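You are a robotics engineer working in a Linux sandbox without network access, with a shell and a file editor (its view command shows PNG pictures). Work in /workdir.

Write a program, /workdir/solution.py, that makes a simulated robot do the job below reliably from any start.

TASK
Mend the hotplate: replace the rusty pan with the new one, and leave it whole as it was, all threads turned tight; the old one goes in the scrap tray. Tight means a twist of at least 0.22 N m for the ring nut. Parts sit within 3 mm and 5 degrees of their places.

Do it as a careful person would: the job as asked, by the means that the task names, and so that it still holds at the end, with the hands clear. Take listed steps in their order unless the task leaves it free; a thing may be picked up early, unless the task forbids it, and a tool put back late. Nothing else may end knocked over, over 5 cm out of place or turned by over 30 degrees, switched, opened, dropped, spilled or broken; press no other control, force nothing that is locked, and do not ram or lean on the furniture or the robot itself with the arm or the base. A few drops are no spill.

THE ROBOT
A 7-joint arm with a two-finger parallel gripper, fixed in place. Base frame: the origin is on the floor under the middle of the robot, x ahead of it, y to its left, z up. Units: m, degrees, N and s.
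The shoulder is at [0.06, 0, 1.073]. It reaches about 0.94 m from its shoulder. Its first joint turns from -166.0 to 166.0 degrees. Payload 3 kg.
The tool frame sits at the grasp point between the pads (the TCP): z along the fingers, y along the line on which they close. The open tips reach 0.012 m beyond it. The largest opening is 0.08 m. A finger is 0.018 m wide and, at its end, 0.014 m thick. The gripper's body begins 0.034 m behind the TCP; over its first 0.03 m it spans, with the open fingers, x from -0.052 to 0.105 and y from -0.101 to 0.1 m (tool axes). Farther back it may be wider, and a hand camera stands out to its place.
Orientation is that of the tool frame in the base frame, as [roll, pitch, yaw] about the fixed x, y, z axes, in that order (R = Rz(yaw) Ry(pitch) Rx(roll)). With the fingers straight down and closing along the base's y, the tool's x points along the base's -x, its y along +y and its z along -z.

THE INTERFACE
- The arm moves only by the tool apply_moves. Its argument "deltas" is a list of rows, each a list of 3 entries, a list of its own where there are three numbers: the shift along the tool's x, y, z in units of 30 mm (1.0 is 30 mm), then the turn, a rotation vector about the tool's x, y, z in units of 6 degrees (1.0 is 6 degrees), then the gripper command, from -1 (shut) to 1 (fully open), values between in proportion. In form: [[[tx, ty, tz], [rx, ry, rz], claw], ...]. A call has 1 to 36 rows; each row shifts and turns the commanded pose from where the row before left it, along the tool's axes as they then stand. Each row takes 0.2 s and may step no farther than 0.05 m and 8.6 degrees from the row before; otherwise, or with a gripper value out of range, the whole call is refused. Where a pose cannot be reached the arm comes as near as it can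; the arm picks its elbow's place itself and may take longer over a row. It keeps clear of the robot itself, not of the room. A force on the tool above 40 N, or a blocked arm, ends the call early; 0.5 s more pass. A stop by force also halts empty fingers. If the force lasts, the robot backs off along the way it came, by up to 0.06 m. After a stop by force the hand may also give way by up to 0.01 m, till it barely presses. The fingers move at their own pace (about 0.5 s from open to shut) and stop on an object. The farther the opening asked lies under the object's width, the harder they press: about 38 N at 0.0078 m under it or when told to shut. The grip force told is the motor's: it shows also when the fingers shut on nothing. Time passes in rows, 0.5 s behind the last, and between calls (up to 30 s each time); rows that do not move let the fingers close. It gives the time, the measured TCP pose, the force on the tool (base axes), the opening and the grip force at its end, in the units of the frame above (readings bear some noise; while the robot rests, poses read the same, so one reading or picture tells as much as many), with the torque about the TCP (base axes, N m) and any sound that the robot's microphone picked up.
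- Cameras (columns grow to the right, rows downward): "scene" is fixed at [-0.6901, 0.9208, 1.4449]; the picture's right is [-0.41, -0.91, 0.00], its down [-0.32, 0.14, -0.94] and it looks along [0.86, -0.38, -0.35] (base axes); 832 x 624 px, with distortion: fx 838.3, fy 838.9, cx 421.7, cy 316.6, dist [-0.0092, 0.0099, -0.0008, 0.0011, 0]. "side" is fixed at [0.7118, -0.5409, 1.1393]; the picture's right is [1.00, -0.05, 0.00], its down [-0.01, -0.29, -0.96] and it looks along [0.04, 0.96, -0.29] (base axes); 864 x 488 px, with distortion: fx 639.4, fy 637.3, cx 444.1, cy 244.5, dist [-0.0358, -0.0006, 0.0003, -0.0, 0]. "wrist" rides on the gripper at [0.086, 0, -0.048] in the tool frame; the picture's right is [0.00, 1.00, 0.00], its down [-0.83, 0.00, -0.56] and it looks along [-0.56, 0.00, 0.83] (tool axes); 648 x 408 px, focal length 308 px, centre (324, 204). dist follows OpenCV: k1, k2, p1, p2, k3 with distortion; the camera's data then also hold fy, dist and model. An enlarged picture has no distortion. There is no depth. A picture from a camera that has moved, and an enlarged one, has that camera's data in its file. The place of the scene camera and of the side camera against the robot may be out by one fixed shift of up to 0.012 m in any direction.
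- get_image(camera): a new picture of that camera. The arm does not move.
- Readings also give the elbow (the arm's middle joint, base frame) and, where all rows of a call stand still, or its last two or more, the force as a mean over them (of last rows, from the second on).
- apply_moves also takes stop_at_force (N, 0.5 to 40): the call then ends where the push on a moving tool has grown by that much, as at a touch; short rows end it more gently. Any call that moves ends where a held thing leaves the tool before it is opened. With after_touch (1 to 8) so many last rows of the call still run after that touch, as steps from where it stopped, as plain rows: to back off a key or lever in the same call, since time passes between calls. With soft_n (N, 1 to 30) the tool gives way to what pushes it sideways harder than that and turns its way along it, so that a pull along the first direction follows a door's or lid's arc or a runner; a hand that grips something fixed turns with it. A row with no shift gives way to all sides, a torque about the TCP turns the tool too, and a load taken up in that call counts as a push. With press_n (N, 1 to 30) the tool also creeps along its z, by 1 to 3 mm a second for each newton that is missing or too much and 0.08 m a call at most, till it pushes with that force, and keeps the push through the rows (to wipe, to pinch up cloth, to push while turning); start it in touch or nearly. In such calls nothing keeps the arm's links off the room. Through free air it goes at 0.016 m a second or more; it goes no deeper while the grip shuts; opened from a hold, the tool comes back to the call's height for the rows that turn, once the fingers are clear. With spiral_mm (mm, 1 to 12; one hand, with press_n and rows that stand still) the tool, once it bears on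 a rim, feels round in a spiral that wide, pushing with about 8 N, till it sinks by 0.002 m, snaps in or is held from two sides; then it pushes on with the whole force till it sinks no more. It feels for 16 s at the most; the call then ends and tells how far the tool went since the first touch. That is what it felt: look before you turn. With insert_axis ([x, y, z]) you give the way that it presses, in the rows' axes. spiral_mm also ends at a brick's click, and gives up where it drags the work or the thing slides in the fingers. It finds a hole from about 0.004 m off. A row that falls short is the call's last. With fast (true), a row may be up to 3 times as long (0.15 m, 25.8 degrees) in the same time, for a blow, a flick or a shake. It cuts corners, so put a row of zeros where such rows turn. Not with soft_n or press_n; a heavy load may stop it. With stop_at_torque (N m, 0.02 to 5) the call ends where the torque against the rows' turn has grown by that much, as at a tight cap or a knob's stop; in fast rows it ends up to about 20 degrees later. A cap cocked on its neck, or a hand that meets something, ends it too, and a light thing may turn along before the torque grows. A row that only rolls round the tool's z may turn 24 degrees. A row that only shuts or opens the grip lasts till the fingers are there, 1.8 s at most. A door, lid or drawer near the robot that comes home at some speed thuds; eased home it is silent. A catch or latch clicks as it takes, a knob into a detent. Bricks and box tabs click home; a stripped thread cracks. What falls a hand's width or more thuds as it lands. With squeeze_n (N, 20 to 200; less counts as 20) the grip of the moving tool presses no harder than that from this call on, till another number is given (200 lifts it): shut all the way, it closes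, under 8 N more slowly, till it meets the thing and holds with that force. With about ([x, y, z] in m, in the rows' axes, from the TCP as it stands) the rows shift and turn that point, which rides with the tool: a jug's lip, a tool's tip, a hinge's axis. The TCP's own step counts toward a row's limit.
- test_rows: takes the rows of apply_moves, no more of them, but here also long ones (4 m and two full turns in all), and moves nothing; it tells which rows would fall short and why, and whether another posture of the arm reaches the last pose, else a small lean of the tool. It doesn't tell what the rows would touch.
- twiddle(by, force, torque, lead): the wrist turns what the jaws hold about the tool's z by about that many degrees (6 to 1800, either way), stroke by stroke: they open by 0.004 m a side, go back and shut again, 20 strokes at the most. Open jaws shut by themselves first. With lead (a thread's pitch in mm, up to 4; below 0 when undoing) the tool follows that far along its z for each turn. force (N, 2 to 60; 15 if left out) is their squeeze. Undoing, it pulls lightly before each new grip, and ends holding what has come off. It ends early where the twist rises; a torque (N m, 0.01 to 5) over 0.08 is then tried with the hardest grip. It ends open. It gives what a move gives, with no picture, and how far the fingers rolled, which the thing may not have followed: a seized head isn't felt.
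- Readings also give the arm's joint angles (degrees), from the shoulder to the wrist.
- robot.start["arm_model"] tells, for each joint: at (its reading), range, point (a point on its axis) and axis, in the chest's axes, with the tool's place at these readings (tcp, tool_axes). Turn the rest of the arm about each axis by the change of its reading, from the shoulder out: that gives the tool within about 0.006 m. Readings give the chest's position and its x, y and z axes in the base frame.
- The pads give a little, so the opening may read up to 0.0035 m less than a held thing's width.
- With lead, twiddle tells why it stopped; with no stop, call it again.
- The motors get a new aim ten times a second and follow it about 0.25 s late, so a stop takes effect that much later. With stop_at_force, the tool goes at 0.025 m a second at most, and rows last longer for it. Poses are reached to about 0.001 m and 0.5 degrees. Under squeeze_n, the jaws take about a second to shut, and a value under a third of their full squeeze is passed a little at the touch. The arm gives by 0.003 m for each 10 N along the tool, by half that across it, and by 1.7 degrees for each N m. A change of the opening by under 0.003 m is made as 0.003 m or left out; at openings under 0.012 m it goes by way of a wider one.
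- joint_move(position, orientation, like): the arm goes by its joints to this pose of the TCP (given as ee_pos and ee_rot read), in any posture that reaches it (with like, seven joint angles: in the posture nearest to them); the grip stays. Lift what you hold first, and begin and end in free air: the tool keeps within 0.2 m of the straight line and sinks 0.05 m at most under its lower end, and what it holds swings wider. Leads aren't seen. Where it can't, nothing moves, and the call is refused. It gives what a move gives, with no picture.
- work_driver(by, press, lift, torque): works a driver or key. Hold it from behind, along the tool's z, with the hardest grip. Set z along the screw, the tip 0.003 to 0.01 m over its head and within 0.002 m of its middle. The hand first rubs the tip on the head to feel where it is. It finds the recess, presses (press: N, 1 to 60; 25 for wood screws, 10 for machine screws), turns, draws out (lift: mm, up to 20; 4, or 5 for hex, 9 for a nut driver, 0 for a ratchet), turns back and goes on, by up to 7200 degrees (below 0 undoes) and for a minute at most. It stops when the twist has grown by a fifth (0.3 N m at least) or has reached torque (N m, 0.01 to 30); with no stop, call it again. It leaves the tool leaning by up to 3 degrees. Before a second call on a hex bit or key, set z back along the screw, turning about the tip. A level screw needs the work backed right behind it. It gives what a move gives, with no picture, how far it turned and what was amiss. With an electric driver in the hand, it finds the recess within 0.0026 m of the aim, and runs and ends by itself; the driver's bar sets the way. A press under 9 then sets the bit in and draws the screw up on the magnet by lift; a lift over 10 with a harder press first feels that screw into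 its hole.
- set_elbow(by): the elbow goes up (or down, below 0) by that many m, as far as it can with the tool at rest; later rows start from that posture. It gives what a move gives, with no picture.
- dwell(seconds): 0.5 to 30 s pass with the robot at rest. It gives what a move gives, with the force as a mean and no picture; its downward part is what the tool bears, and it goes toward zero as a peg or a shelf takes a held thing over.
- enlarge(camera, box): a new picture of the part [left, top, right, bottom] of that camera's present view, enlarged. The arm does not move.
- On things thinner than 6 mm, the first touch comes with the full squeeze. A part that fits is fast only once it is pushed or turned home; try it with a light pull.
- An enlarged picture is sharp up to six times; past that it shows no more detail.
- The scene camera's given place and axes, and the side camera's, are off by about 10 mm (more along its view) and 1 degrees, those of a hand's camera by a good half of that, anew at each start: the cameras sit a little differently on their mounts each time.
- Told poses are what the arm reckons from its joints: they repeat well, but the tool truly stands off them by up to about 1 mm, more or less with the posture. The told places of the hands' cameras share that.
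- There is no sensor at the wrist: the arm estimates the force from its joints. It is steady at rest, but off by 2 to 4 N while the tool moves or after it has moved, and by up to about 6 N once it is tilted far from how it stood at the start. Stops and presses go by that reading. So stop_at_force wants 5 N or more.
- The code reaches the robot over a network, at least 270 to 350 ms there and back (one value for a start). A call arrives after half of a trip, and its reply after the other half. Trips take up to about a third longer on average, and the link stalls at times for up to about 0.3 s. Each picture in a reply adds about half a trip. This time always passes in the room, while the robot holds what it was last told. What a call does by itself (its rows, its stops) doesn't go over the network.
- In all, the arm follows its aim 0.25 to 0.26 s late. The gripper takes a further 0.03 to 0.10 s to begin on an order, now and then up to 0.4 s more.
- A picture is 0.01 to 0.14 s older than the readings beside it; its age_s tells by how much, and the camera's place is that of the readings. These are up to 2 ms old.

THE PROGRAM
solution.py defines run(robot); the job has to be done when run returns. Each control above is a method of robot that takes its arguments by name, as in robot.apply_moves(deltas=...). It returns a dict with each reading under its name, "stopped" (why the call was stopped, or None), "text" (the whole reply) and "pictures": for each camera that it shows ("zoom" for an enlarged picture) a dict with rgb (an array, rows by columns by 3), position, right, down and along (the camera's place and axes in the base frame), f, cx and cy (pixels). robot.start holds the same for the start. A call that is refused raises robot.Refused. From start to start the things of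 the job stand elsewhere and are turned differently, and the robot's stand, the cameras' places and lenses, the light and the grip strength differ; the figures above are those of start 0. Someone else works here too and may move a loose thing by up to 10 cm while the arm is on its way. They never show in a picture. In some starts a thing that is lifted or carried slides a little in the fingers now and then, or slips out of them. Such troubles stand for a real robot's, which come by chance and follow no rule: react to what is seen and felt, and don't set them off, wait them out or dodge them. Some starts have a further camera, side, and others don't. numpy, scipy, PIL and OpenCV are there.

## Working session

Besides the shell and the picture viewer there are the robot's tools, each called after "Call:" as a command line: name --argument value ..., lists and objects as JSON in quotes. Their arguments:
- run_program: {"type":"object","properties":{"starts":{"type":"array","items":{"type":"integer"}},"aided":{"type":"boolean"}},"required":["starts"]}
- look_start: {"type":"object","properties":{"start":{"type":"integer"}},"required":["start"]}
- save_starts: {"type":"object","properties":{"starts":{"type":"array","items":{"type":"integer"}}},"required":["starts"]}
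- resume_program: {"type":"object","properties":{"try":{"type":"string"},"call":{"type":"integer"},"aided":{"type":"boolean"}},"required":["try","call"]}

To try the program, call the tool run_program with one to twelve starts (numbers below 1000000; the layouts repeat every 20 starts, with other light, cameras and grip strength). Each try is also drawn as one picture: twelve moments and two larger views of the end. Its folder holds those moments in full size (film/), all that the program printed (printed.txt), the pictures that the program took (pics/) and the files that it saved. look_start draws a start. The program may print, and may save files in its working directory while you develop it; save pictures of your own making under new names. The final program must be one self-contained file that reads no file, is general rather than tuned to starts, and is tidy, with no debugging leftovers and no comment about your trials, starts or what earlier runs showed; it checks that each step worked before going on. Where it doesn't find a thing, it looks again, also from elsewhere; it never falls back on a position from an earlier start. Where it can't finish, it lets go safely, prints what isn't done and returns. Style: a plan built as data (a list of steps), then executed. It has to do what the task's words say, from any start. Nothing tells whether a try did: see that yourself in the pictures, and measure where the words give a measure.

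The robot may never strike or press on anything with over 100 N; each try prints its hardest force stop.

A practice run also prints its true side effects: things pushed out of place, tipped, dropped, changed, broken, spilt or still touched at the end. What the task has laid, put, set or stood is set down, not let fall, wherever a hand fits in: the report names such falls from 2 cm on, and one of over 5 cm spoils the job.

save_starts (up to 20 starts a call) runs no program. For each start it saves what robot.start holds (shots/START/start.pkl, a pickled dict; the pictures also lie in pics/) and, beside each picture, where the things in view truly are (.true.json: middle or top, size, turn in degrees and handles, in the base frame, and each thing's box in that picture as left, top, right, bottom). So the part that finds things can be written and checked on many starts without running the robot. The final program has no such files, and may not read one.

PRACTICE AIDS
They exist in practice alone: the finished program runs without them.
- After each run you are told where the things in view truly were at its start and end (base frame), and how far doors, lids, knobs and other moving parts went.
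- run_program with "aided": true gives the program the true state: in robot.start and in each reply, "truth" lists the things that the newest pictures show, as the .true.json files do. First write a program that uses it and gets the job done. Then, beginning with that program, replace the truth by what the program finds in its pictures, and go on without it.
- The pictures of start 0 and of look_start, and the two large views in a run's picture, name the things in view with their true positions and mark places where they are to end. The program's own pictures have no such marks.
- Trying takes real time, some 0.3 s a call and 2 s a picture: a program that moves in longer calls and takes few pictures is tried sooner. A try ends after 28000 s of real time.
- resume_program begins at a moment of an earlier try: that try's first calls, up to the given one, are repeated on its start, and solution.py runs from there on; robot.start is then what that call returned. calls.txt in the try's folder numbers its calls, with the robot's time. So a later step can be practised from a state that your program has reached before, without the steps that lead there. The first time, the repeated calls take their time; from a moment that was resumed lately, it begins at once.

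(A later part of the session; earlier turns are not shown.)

View /workdir/pics/m_wrist.png

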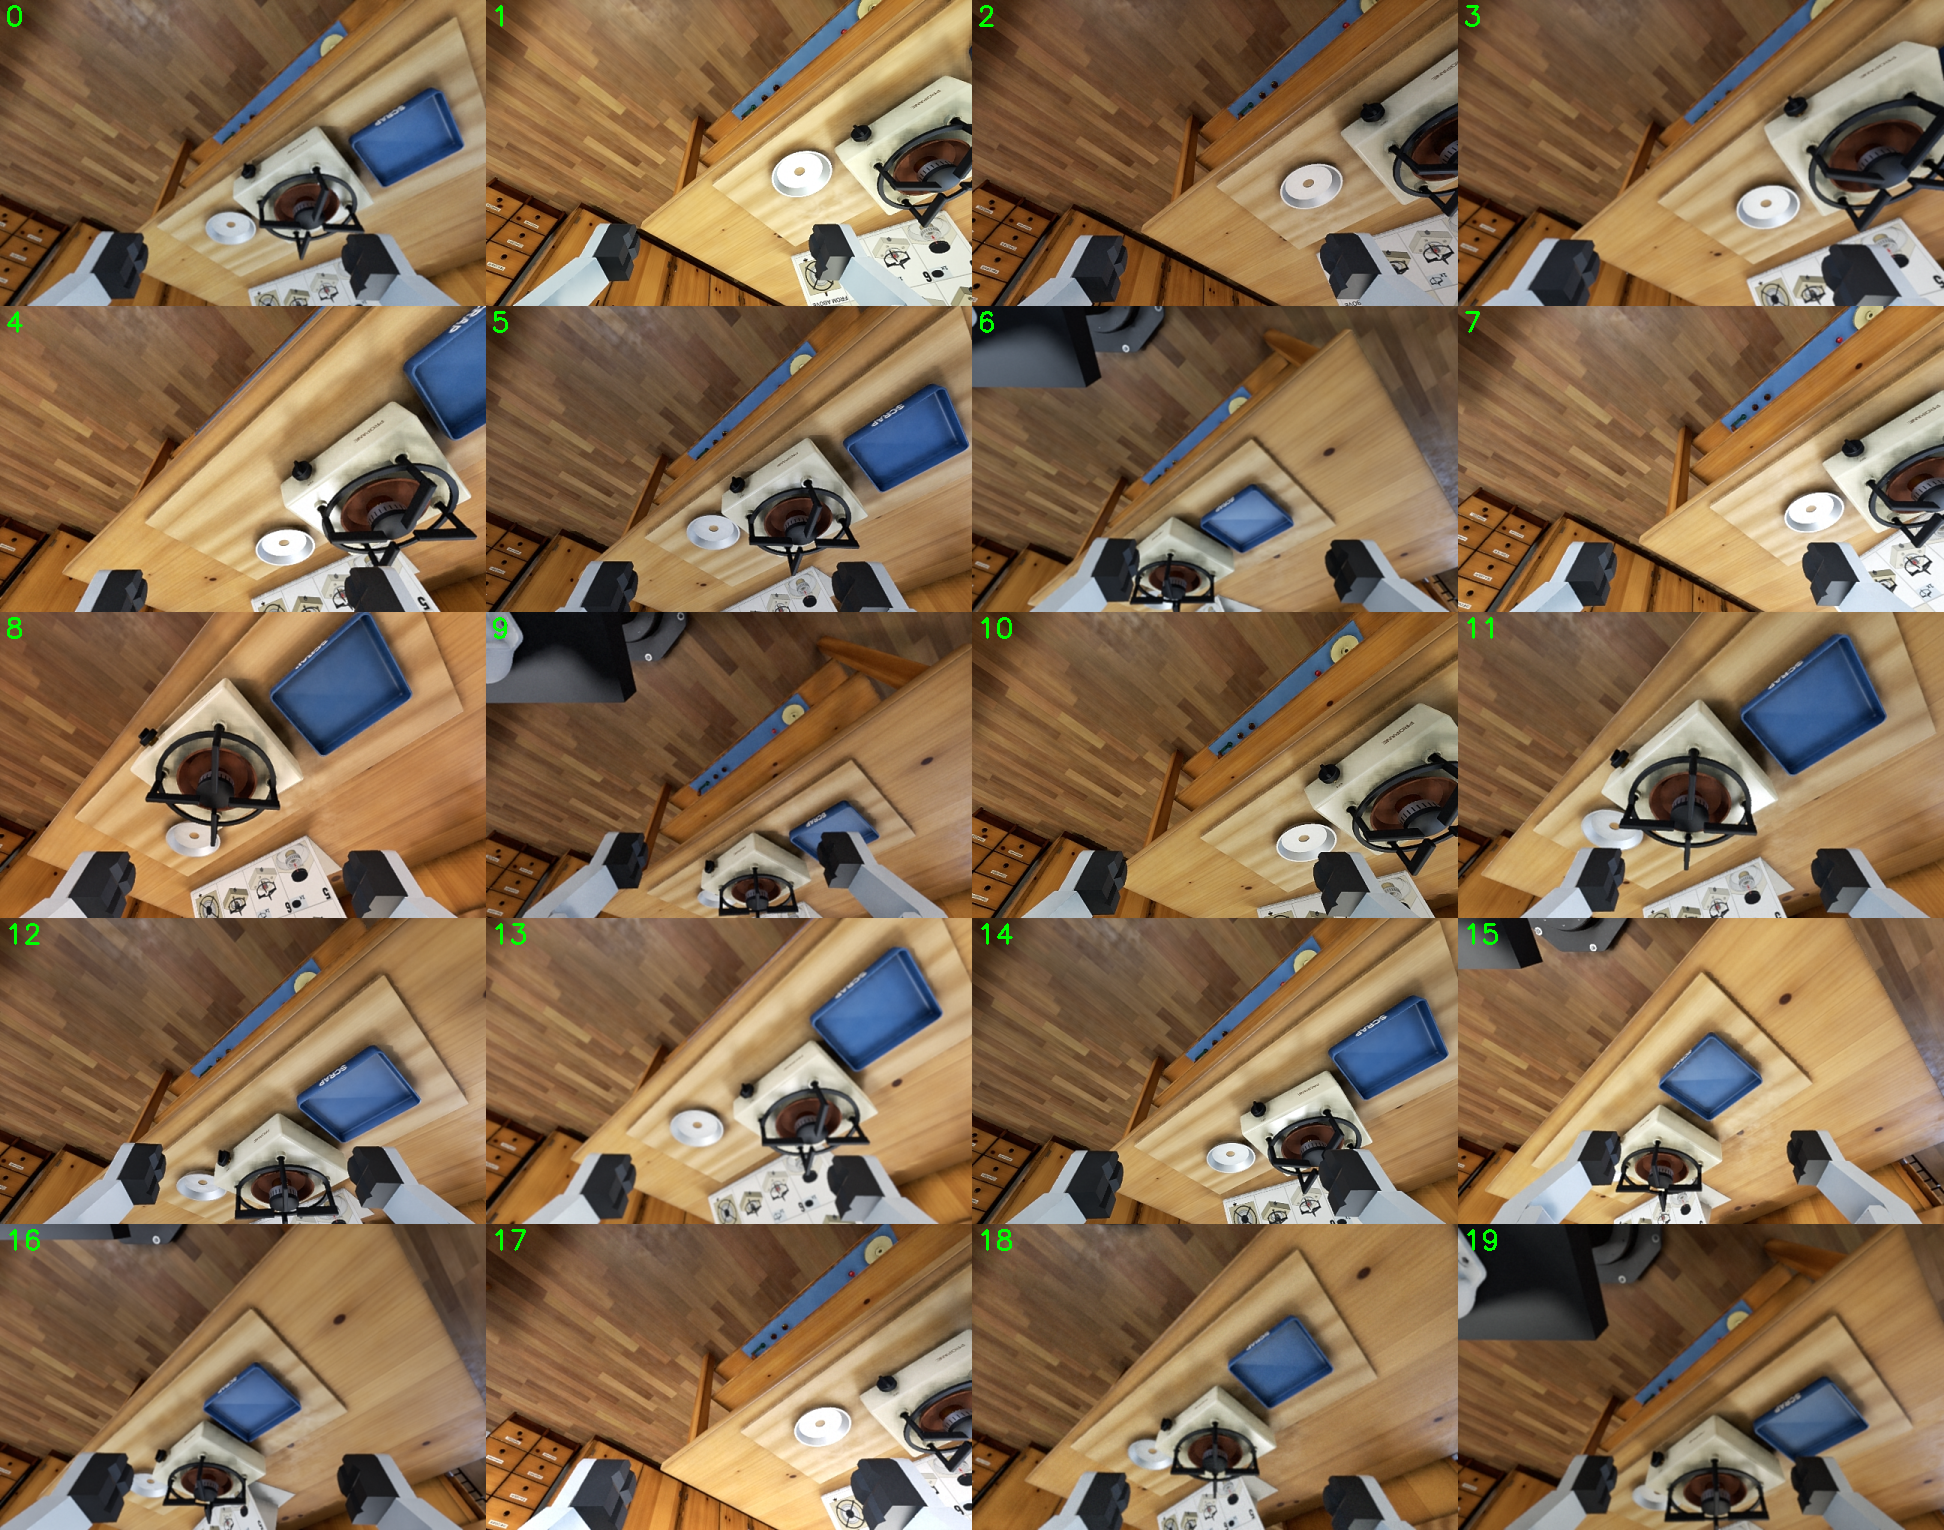

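View /workdir/pics/m_side.png

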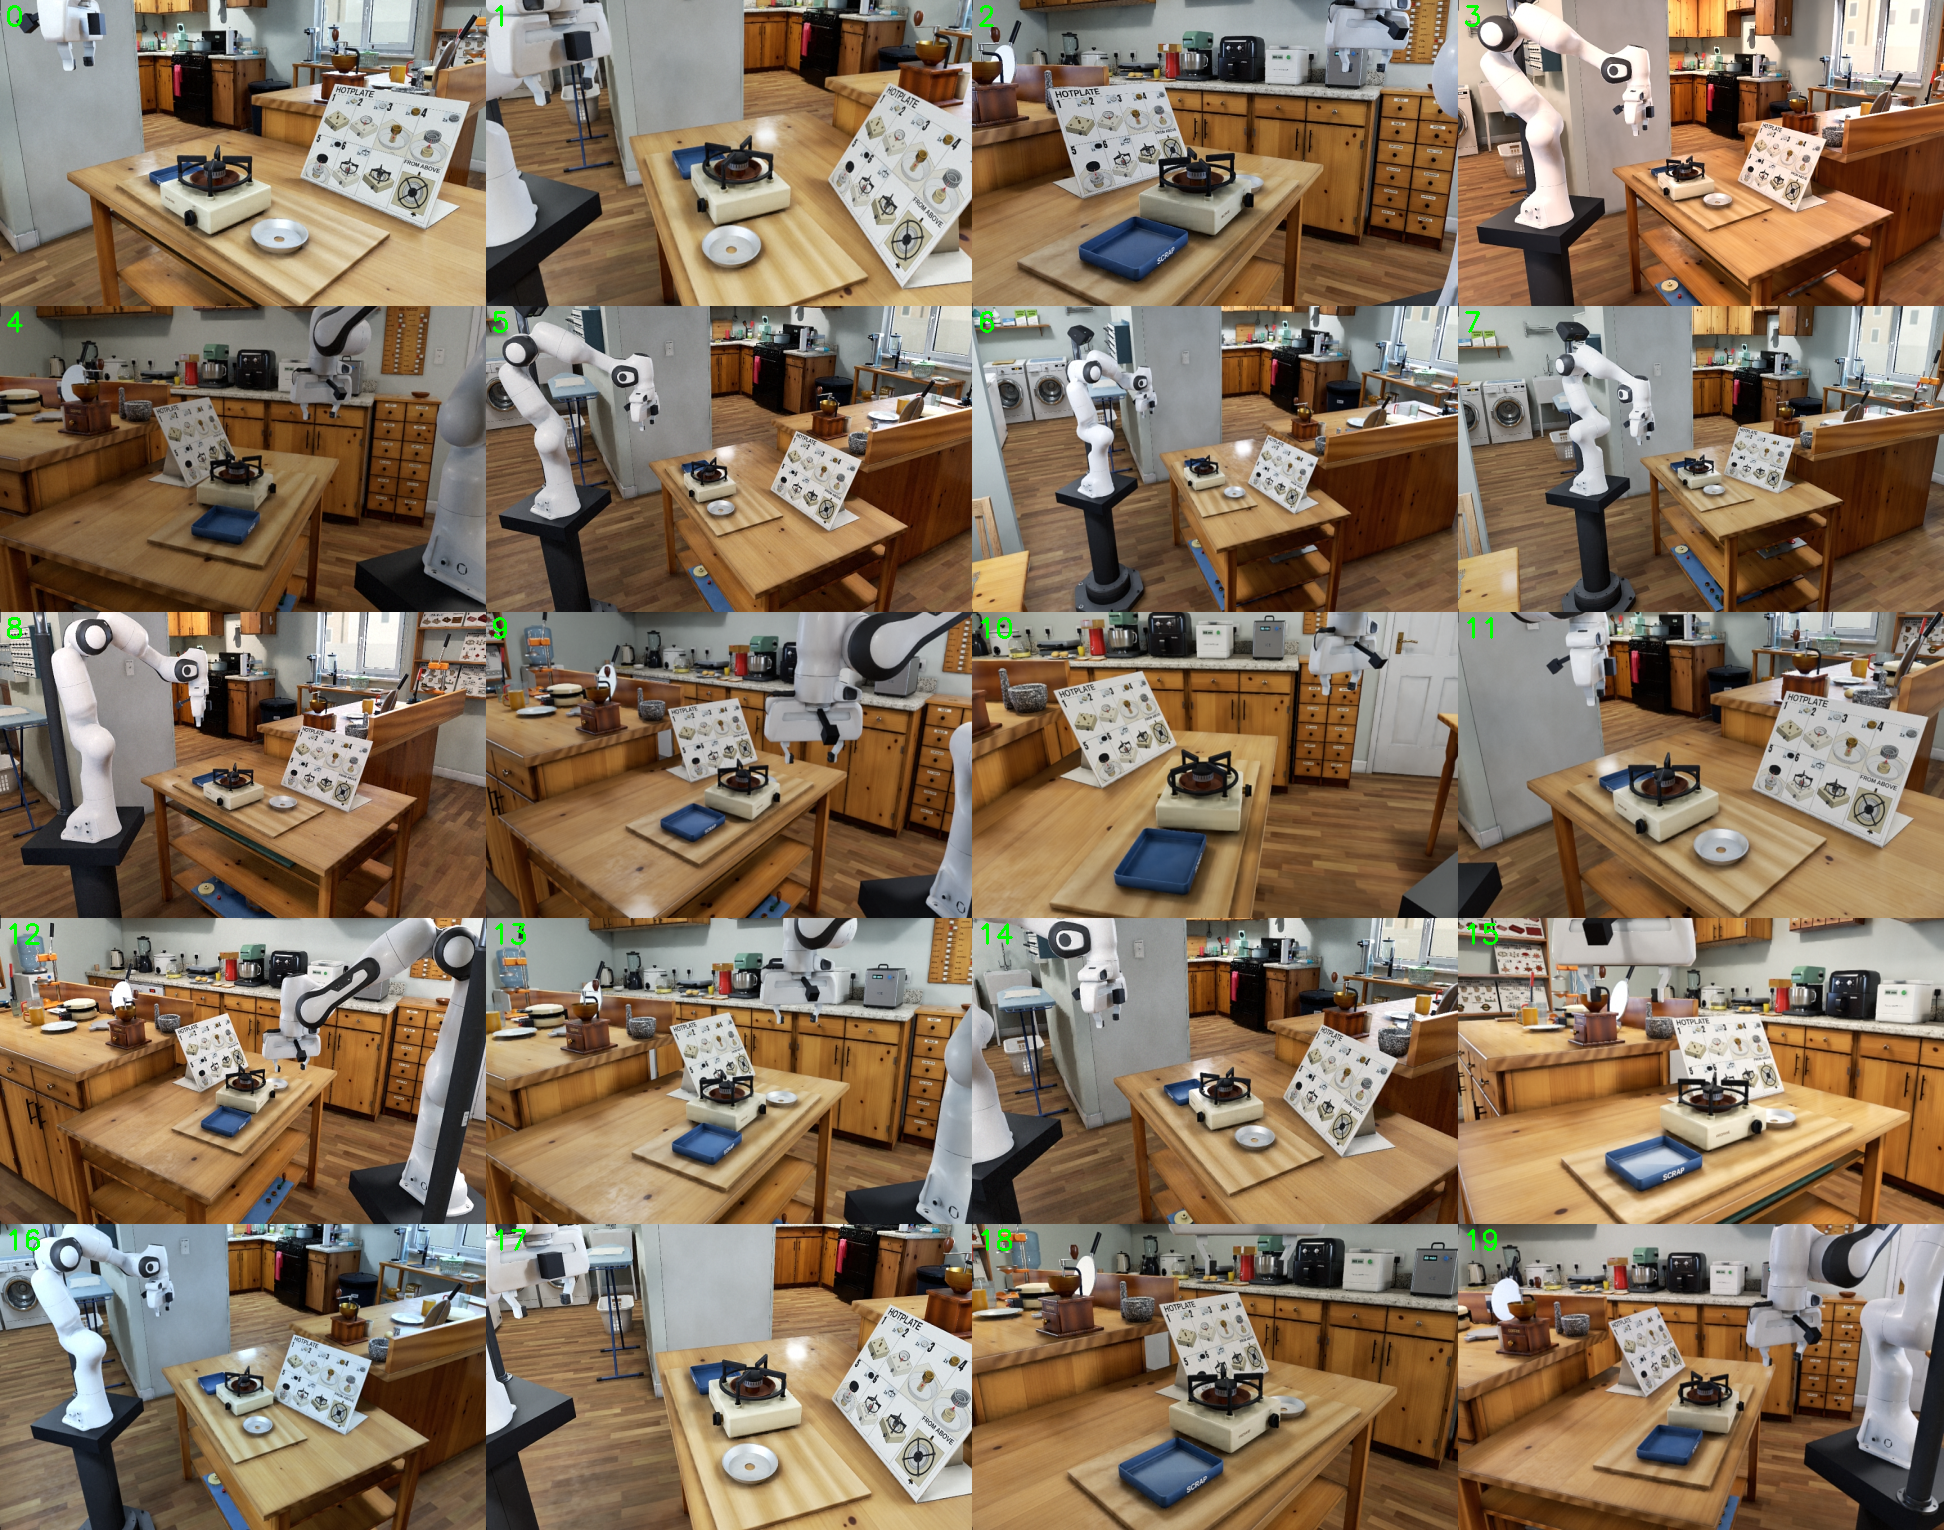

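View /workdir/pics/m_scene.png

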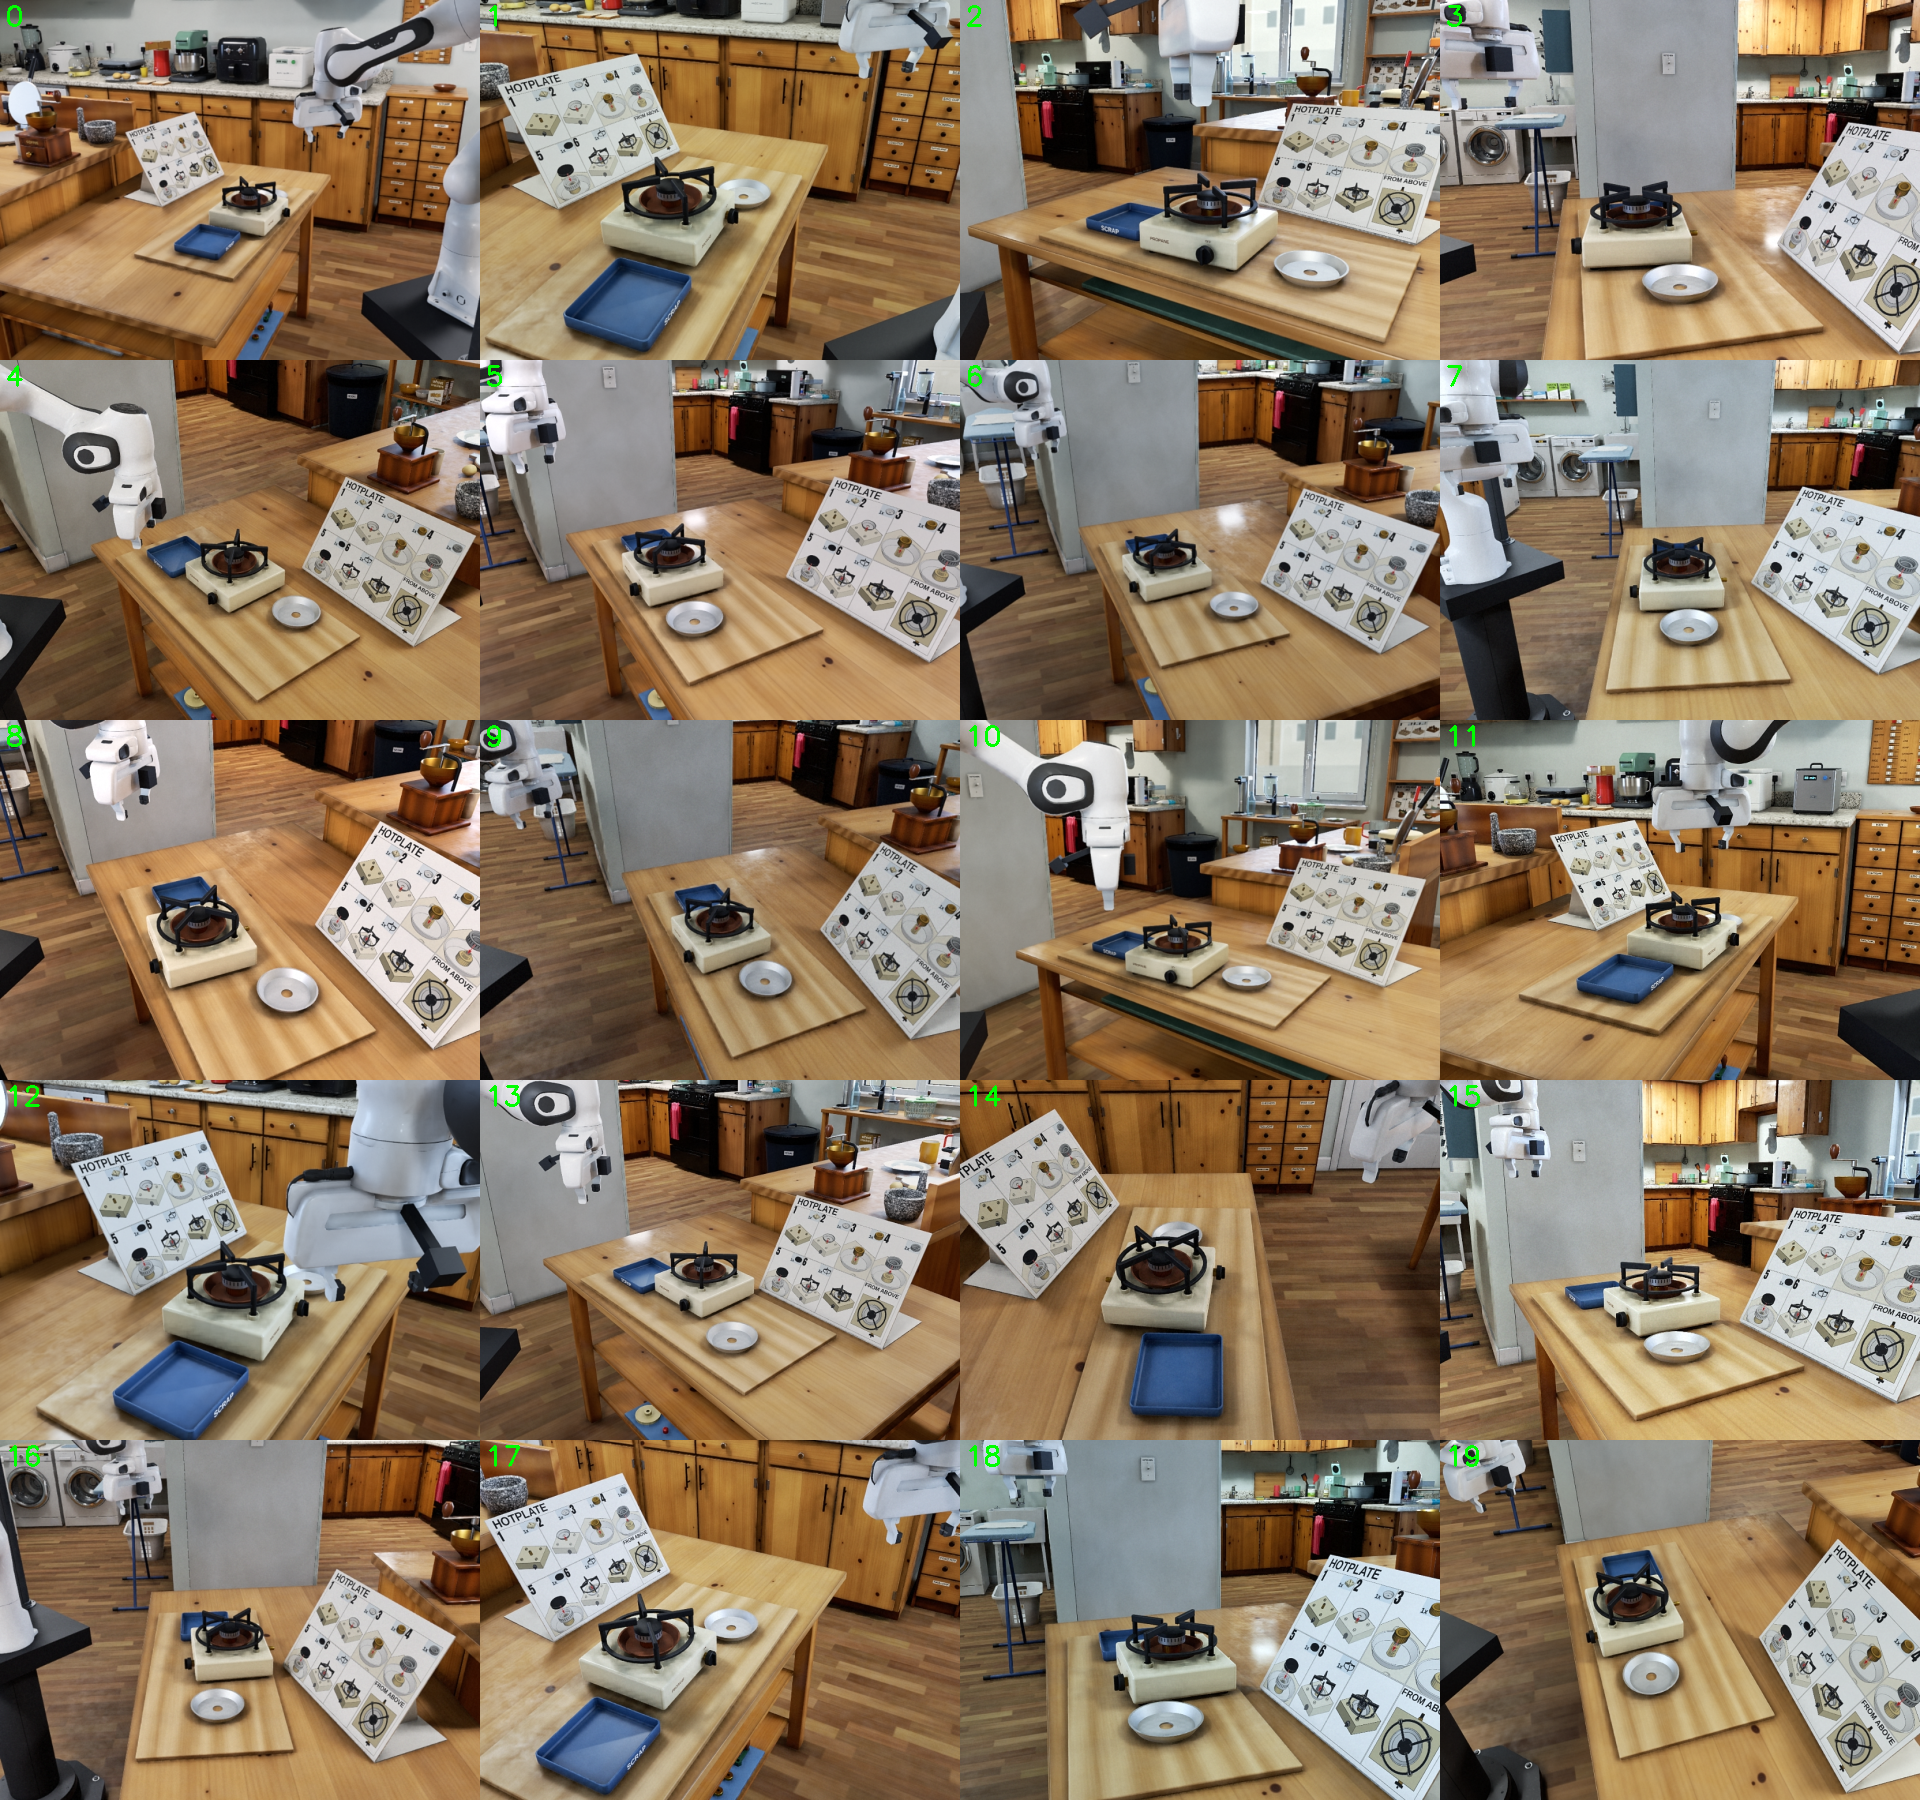

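```bash
cd /workdir; cat > lib0.py <<'E'
import numpy as np, cv2, json, pickle
from scipy.spatial.transform import Rotation as Rot
def Rdown(yaw):
    return Rot.from_euler('xyz',[180,0,yaw],degrees=True).as_matrix()
class A:
    def __init__(s,robot):
        s.r=robot; s.last=robot.start; s.sync(); s.claw=1.0; s.n=0
    def sync(s):
        s.p=np.array(s.last['ee_pos']); s.R=Rot.from_euler('xyz',s.last['ee_rot'],degrees=True).as_matrix()
    def rows(s,p,R,step=0.04,rs=8):
        p=np.array(p,float)
        rv=Rot.from_matrix(s.R.T@R).as_rotvec()
        n=int(max(1,np.ceil(np.linalg.norm(p-s.p)/step),np.ceil(np.degrees(np.linalg.norm(rv))/rs)))
        out=[];Rc=s.R.copy()
        for i in range(n):
            out.append([list(Rc.T@(p-s.p)/n/0.03),list(np.degrees(rv)/n/6),s.claw])
            Rc=Rc@Rot.from_rotvec(rv/n).as_matrix()
        return out
    def go(s,p,R=None,step=0.04,rs=8,**k):
        s.sync()
        if R is None: R=s.R
        rows=s.rows(p,R,step,rs)
        for i in range(0,len(rows),36):
            s.last=s.r.apply_moves(deltas=rows[i:i+36],**k)
        s.show('go'); return s.last
    def show(s,t):
        l=s.last; print(t,l['time_s'],l['ee_pos'],l['ee_rot'],'F',l['ft_force'],'M',l['moment'],'gap',l['finger_gap'],l['finger_force'],l['stopped'],list(l.get('pictures',{})))
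    def grip(s,c,**k):
        s.claw=c; s.last=s.r.apply_moves(deltas=[[[0,0,0],[0,0,0],c]],**k); s.show('grip'); return s.last
    def save(s,name,p):
        cv2.imwrite(name+'.png',p['rgb'][:,:,::-1]); d=dict(p); d['ee_pos']=s.last['ee_pos']; d['ee_rot']=s.last['ee_rot']; pickle.dump(d,open(name+'.pkl','wb'))
    def zoom(s,name,cam,box):
        r=s.r.enlarge(camera=cam,box=[int(b) for b in box]); s.save(name,r['pictures']['zoom']); return r
    def pic(s,name,cam='wrist'):
        r=s.r.get_image(camera=cam); s.save(name,r['pictures'][cam]); return r
E
cat lib0.py > solution.py; cat >> solution.py <<'E'
def run(robot):
    a=A(robot)
    r=a.zoom('z_sheet1','side',[540,125,850,260]); print(r['text']); print({k:v for k,v in r['pictures']['zoom'].items() if k!='rgb'}, r['pictures']['zoom']['rgb'].shape)
    a.zoom('z_sheet2','side',[530,200,800,370])
    a.zoom('z_hot','side',[300,220,470,330])
    a.zoom('z_pan','side',[430,335,570,415])
    c=np.array([0.67,0.311,0.0])
    # tool x toward robot side
    yaw=-180+41
    R=Rdown(yaw)
    r=a.go(c+[0,0,1.0],R); print(r['text'])
    a.pic('w1')
    Rt=R@Rot.from_euler('y',34,degrees=True).as_matrix()
    cam=c+[0,0,1.05]
    r=a.go(cam-Rt@np.array([0.086,0,-0.048]),Rt); print(r['text'])
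    a.pic('w2')
    a.zoom('w2z','wrist',[224,130,424,280])
    a.zoom('w2z2','wrist',[120,0,528,408])
E
```

```text
(no output)
```

Call:
run_program --starts '[0]' --aided true

```text
start 0: the program ran to its end; ended at 9 s after 10 calls; force stops 0; side effects: none; picture: runs/002_start0/film.png
truly, at the start (base frame, m): hotplate middle [0.669, 0.31, 0.793], turned -49.0 degrees; new pan middle [0.817, 0.157, 0.756], turned -93.0 degrees; flame crown middle [0.67, 0.311, 0.839], turned -49.0 degrees; burner cap middle [0.67, 0.311, 0.85], turned -49.0 degrees; pot grate middle [0.67, 0.311, 0.844], turned -49.0 degrees; ring nut middle [0.67, 0.311, 0.821], turned -49.0 degrees; rusty pan middle [0.67, 0.311, 0.819], turned -49.0 degrees; scrap tray top [0.562, 0.497, 0.751], turned -48.0 degrees
truly, at the end (base frame, m): hotplate middle [0.669, 0.31, 0.793], turned -49.0 degrees; new pan middle [0.817, 0.157, 0.756], turned -93.0 degrees; flame crown middle [0.67, 0.311, 0.839], turned -49.0 degrees; burner cap middle [0.67, 0.311, 0.85], turned -49.0 degrees; pot grate middle [0.67, 0.311, 0.844], turned -49.0 degrees; ring nut middle [0.67, 0.311, 0.821], turned -49.0 degrees; rusty pan middle [0.67, 0.311, 0.819], turned -49.0 degrees; scrap tray top [0.562, 0.497, 0.751], turned -48.0 degrees; maple pastry board middle [0.716, 0.34, 0.741], turned -48.0 degrees; scrap tray middle [0.562, 0.497, 0.759], turned -48.0 degrees; green cutting board middle [0.774, 0.406, 0.59], turned -45.0 degrees
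2.73 times; it has an f, cx and cy of its own
{'position': array([ 0.7118, -0.5409,  1.1393]), 'right': array([ 0.999 , -0.0451,  0.    ]), 'down': array([-0.0129, -0.2851, -0.9584]), 'along': array([ 0.0432,  0.9574, -0.2854]), 'f': 1744.3, 'cx': -262.0, 'cy': 388.1, 'age_s': 0.095} (486, 864, 3)
go 4.6 [0.6695, 0.3105, 0.9995] [179.8, -0.3, -139.1] F [-1.7, -1.5, -0.1] M [0.28, -0.19, -0.1] gap 0.0799 0.1 None []
time_s: 4.6
ee_pos: [0.6695, 0.3105, 0.9995]
ee_rot: [179.8, -0.3, -139.1]
ft_force: [-1.7, -1.5, -0.1]
moment: [0.28, -0.19, -0.1]
finger_gap: 0.0799
finger_force: 0.1
joint angles: [26.6, 27.6, 0.5, 90.4, -0.1, 62.3, -13.9]
elbow: [0.256, 0.099, 1.3151]
joints allow a turn about the tool's z of: [140.0, -210.0]
chest position: [-0.0002, 0.0, 1.073]
chest axes: [[1.0, 0.0, 0.0001], [0.0, 1.0, 0.0], [-0.0001, 0.0, 1.0]]
go 7.1 [0.6916, 0.3305, 0.9748] [-179.6, -22.3, -139.3] F [-0.1, 1.1, -0.8] M [-0.07, -0.15, -0.33] gap 0.0799 0.0 None []
time_s: 7.1
ee_pos: [0.6916, 0.3305, 0.9748]
ee_rot: [-179.6, -22.3, -139.3]
ft_force: [-0.1, 1.1, -0.8]
moment: [-0.07, -0.15, -0.33]
finger_gap: 0.0799
finger_force: 0.0
joint angles: [29.6, 62.2, -1.1, 32.5, -4.1, 107.1, -12.4]
elbow: [0.337, 0.155, 1.1478]
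out of reach, approached as far as the arm can: row 4 (row 4: the arm is stretched; short by 0.009 m and 5.0 degrees)
joints allow a turn about the tool's z of: [130.0, -200.0]
chest position: [-0.0001, 0.0, 1.073]
chest axes: [[1.0, 0.0, 0.0], [0.0, 1.0, 0.0], [0.0, 0.0, 1.0]]
```

```bash
cd /workdir; ls -R runs/002_start0; cat runs/002_start0/calls.txt; ls
```

```text
runs/002_start0:
calls.txt
film
film.png
pics
printed.txt
solution.py
w1.pkl
w1.png
w2.pkl
w2.png
w2z.pkl
w2z.png
w2z2.pkl
w2z2.png
z_hot.pkl
z_hot.png
z_pan.pkl
z_pan.png
z_sheet1.pkl
z_sheet1.png
z_sheet2.pkl
z_sheet2.png

runs/002_start0/film:
00_0s.png
01_0s.png
02_0s.png
03_7s.png
04_7s.png
05_7s.png
06_7s.png
07_7s.png
08_7s.png
09_9s.png
10_9s.png
11_9s.png

runs/002_start0/pics:
000_scene.json
000_scene.png
000_side.json
000_side.png
000_wrist.json
000_wrist.png
001_zoom.json
001_zoom.png
002_zoom.json
002_zoom.png
003_zoom.json
003_zoom.png
004_zoom.json
004_zoom.png
006_wrist.json
006_wrist.png
009_wrist.json
009_wrist.png
010_zoom.json
010_zoom.png
011_zoom.json
011_zoom.png
1 0.2 s enlarge
2 0.8 s enlarge
3 1.4 s enlarge
4 1.9 s enlarge
5 4.6 s apply_moves
6 5.0 s get_image
7 7.1 s apply_moves
8 7.5 s get_image
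9 8.0 s enlarge
10 8.6 s enlarge
lib0.py
mont.py
pics
runs
shots
solution.py
start0
summ.py
```

View /workdir/runs/002_start0/z_sheet1.png

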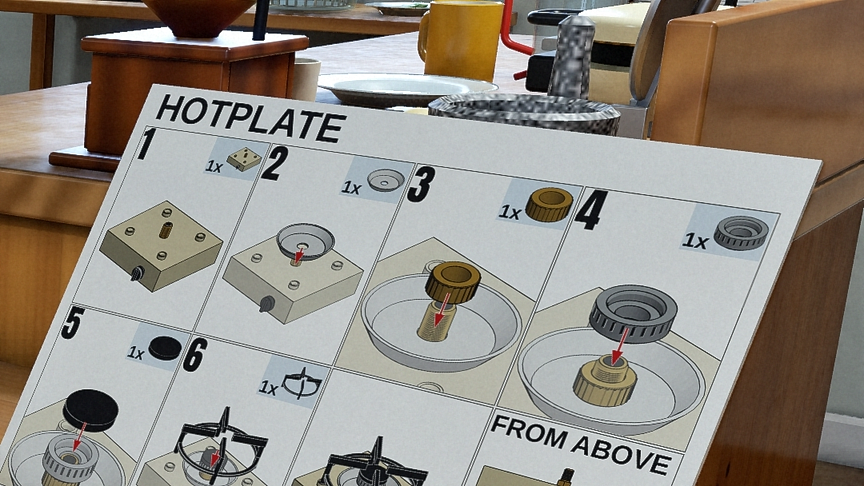

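View /workdir/runs/002_start0/z_sheet2.png

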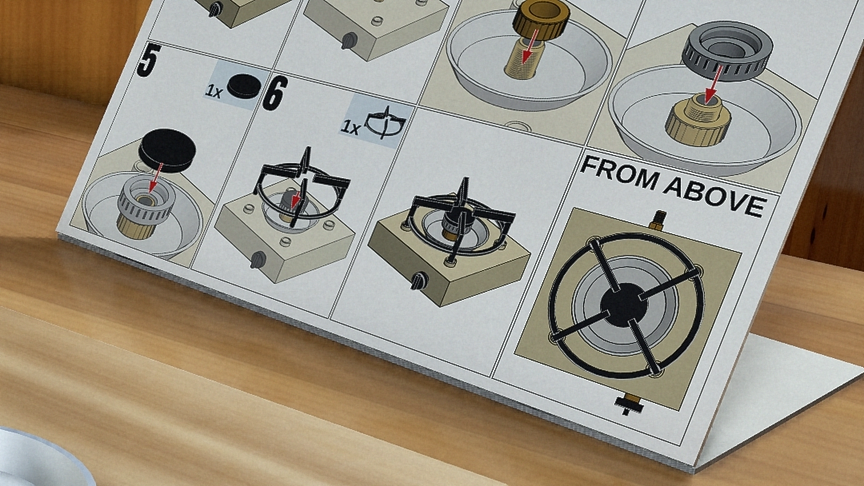

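View /workdir/runs/002_start0/z_hot.png

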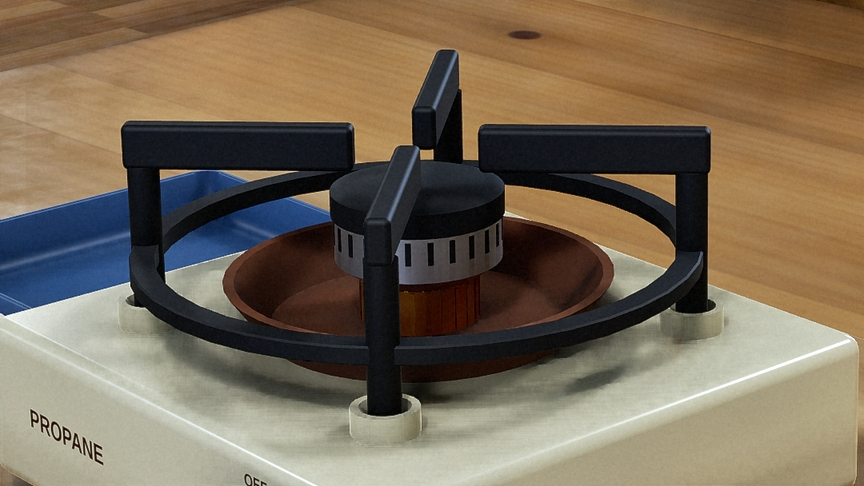

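View /workdir/runs/002_start0/z_pan.png

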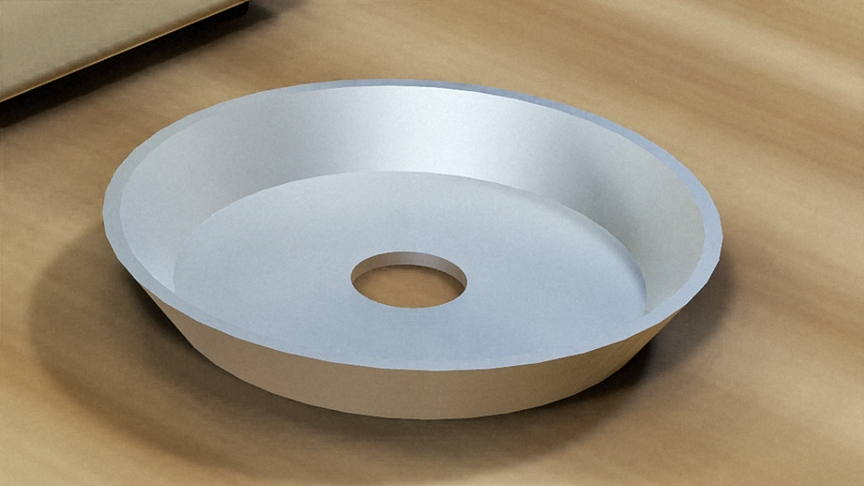

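View /workdir/runs/002_start0/w1.png

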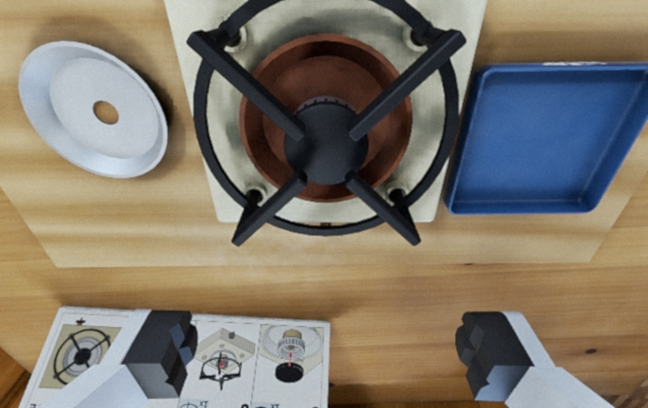

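View /workdir/runs/002_start0/w2z2.png

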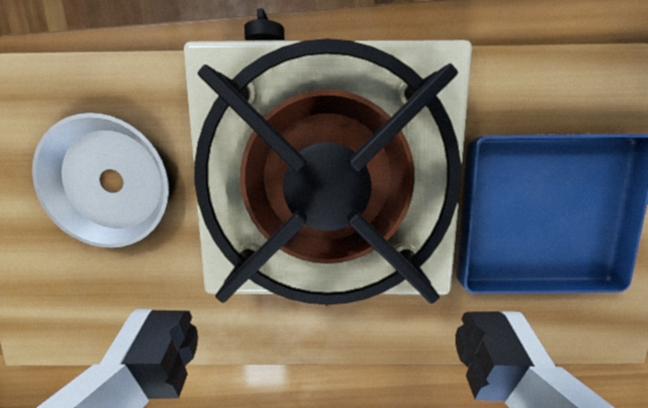

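```bash
cd /workdir; cat lib0.py > solution.py; cat >> solution.py <<'E'
def run(robot):
    a=A(robot)
    print(robot.start.get('truth'))
    c=np.array([0.67,0.311,0.0])
    yaw=-180+41
    R=Rdown(yaw)
    r=a.go(c+[-0.05,-0.05,1.0],R)
    for i in range(3):
        a.last=robot.apply_moves(deltas=[[[0,0,0],[0,0,0],1]]); a.show('zero')
    for i in range(3):
        a.go(c+[-0.05,-0.05,1.0],R)
    for i in range(4):
        a.last=robot.apply_moves(deltas=[[[0.01,0,0],[0,0,0],1]]); a.show('x .3mm')
    for i in range(4):
        a.last=robot.apply_moves(deltas=[[[-0.01,0,0],[0,0,0],1]]); a.show('x -.3mm')
    for i in range(3):
        a.last=robot.apply_moves(deltas=[[[0,0,0],[0,0.05,0],1]]); a.show('ry .3deg')
    k=0
    for dy,pos in [(0,[0,0,1.0]),(60,[0,0,1.0]),(120,[0,0,1.0]),(-60,[0,0,1.0]),(-120,[0,0,1.0]),(0,[-0.08,-0.08,1.1]),(0,[-0.12,0.05,1.1]),(0,[0.05,-0.12,1.1]),(0,[0,0,0.92]),(90,[0,0,0.92]),(-90,[0,0,0.92])]:
        a.go(c+pos,Rdown(yaw+dy))
        r=a.pic('c%02d'%k); 
        if k==0: print(r['text'], r.get('truth'))
        k+=1
    for ax,ang in [('x',25),('x',-25),('y',-25),('y',15)]:
        a.go(c+[-0.05,-0.05,0.98],R@Rot.from_euler(ax,ang,degrees=True).as_matrix())
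        a.pic('c%02d'%k); k+=1
    a.go(c+[-0.05,-0.05,0.98],R)
    a.zoom('f1','wrist',[60,260,260,408])
    for g in [0.5,0,-0.5,-1]:
        a.grip(g); a.pic('g%d'%int(10*(g+1)))
    a.zoom('f2','wrist',[224,260,424,408])
E
```

```text
(no output)
```

Call:
run_program --starts '[0]' --aided true

```text
start 0: the program ran to its end; ended at 76 s after 59 calls; force stops 0; side effects: none; picture: runs/003_start0/film.png
truly, at the start (base frame, m): hotplate middle [0.669, 0.31, 0.793], turned -49.0 degrees; new pan middle [0.817, 0.157, 0.756], turned -93.0 degrees; flame crown middle [0.67, 0.311, 0.839], turned -49.0 degrees; burner cap middle [0.67, 0.311, 0.85], turned -49.0 degrees; pot grate middle [0.67, 0.311, 0.844], turned -49.0 degrees; ring nut middle [0.67, 0.311, 0.821], turned -49.0 degrees; rusty pan middle [0.67, 0.311, 0.819], turned -49.0 degrees; scrap tray top [0.562, 0.497, 0.751], turned -48.0 degrees
truly, at the end (base frame, m): hotplate middle [0.669, 0.31, 0.793], turned -49.0 degrees; new pan middle [0.817, 0.157, 0.756], turned -93.0 degrees; flame crown middle [0.67, 0.311, 0.839], turned -49.0 degrees; burner cap middle [0.67, 0.311, 0.85], turned -49.0 degrees; pot grate middle [0.67, 0.311, 0.844], turned -49.0 degrees; ring nut middle [0.67, 0.311, 0.821], turned -49.0 degrees; rusty pan middle [0.67, 0.311, 0.819], turned -49.0 degrees; scrap tray top [0.562, 0.497, 0.751], turned -48.0 degrees; maple pastry board middle [0.716, 0.34, 0.741], turned -48.0 degrees; scrap tray middle [0.562, 0.497, 0.759], turned -48.0 degrees; green cutting board middle [0.774, 0.406, 0.59], turned -45.0 degrees
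'scrap tray', 'centre': [0.562, 0.497, 0.759], 'size': [0.16, 0.15, 0.025], 'yaw': -48.0, 'tilt': 0, 'foot_top_z': [0.747, 0.772]}, {'name': 'green cutting board', 'centre': [0.774, 0.406, 0.59], 'size': [0.72, 0.33, 0.012], 'yaw': -45.0, 'tilt': 0, 'foot_top_z': [0.584, 0.596]}]
go 24.6 [0.6697, 0.3116, 0.9998] [180.0, 0.0, -78.7] F [-0.4, 0.2, -0.1] M [0.06, -0.05, -0.3] gap 0.0799 0.0 None []
go 27.7 [0.6702, 0.3107, 0.9993] [-179.9, 0.0, -19.1] F [-1.0, 0.7, 0.1] M [0.01, -0.28, -0.12] gap 0.0799 0.1 None []
go 33.8 [0.6693, 0.3105, 0.9993] [-179.8, 0.2, 160.7] F [0.5, -0.8, -0.9] M [0.18, 0.11, -0.11] gap 0.0799 0.0 None []
go 36.9 [0.6711, 0.3113, 1.0] [179.9, 0.0, 101.1] F [1.2, -0.8, -0.3] M [0.24, 0.18, -0.19] gap 0.0799 0.1 None []
go 41.4 [0.59, 0.2298, 1.0994] [179.5, 0.1, -138.9] F [0.4, -1.2, 0.2] M [0.17, 0.06, -0.01] gap 0.0799 0.0 None []
go 43.7 [0.5496, 0.3615, 1.1006] [-179.7, 0.1, -139.2] F [-0.3, -0.5, 1.0] M [0.15, 0.01, -0.24] gap 0.0799 0.0 None []
go 46.5 [0.7209, 0.1911, 1.0999] [179.8, -0.2, -138.8] F [0.4, 0.0, -0.2] M [0.14, -0.21, -0.15] gap 0.0799 0.1 None []
go 49.2 [0.6707, 0.3114, 0.9194] [-180.0, -0.2, -138.9] F [0.7, -0.8, 2.0] M [0.08, -0.14, -0.3] gap 0.0799 0.1 None []
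go 53.1 [0.6696, 0.311, 0.9194] [-179.9, -0.2, -48.8] F [0.7, 0.8, -0.2] M [-0.09, -0.08, 0.05] gap 0.0799 0.0 None []
go 58.6 [0.6701, 0.3096, 0.9195] [179.9, -0.3, 91.2] F [0.3, 1.1, 1.0] M [0.1, -0.18, -0.26] gap 0.0799 0.1 None []
go 60.4 [0.6699, 0.31, 0.9192] [179.9, -0.3, 91.2] F [0.7, 1.0, 0.7] M [0.11, -0.11, -0.27] gap 0.0799 0.0 None []
go 62.0 [0.6699, 0.31, 0.9192] [179.9, -0.3, 91.2] F [0.7, 1.0, 0.7] M [0.11, -0.12, -0.27] gap 0.0799 0.1 None []
go 63.7 [0.6699, 0.31, 0.9192] [179.9, -0.3, 91.2] F [0.7, 1.0, 0.7] M [0.11, -0.12, -0.27] gap 0.0799 0.0 None []
go 65.4 [0.6699, 0.31, 0.9192] [179.9, -0.3, 91.2] F [0.8, 1.0, 0.7] M [0.12, -0.12, -0.28] gap 0.0799 0.0 None []
go 67.0 [0.6699, 0.31, 0.9192] [179.9, -0.3, 91.2] F [0.7, 0.9, 0.6] M [0.12, -0.12, -0.28] gap 0.0799 0.1 None []
grip 68.9 [0.6699, 0.31, 0.9192] [179.9, -0.3, 91.2] F [0.7, 1.0, 0.7] M [0.12, -0.12, -0.27] gap 0.0599 0.0 None []
grip 70.7 [0.6699, 0.31, 0.9192] [179.9, -0.3, 91.2] F [0.7, 0.9, 0.7] M [0.11, -0.12, -0.29] gap 0.04 0.0 None []
grip 72.6 [0.6699, 0.31, 0.9192] [179.9, -0.3, 91.2] F [0.7, 0.9, 0.7] M [0.12, -0.12, -0.27] gap 0.02 0.1 None []
grip 74.4 [0.6699, 0.31, 0.9192] [179.9, -0.3, 91.2] F [0.7, 0.9, 0.7] M [0.11, -0.13, -0.28] gap 0.0 29.0 None []
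```

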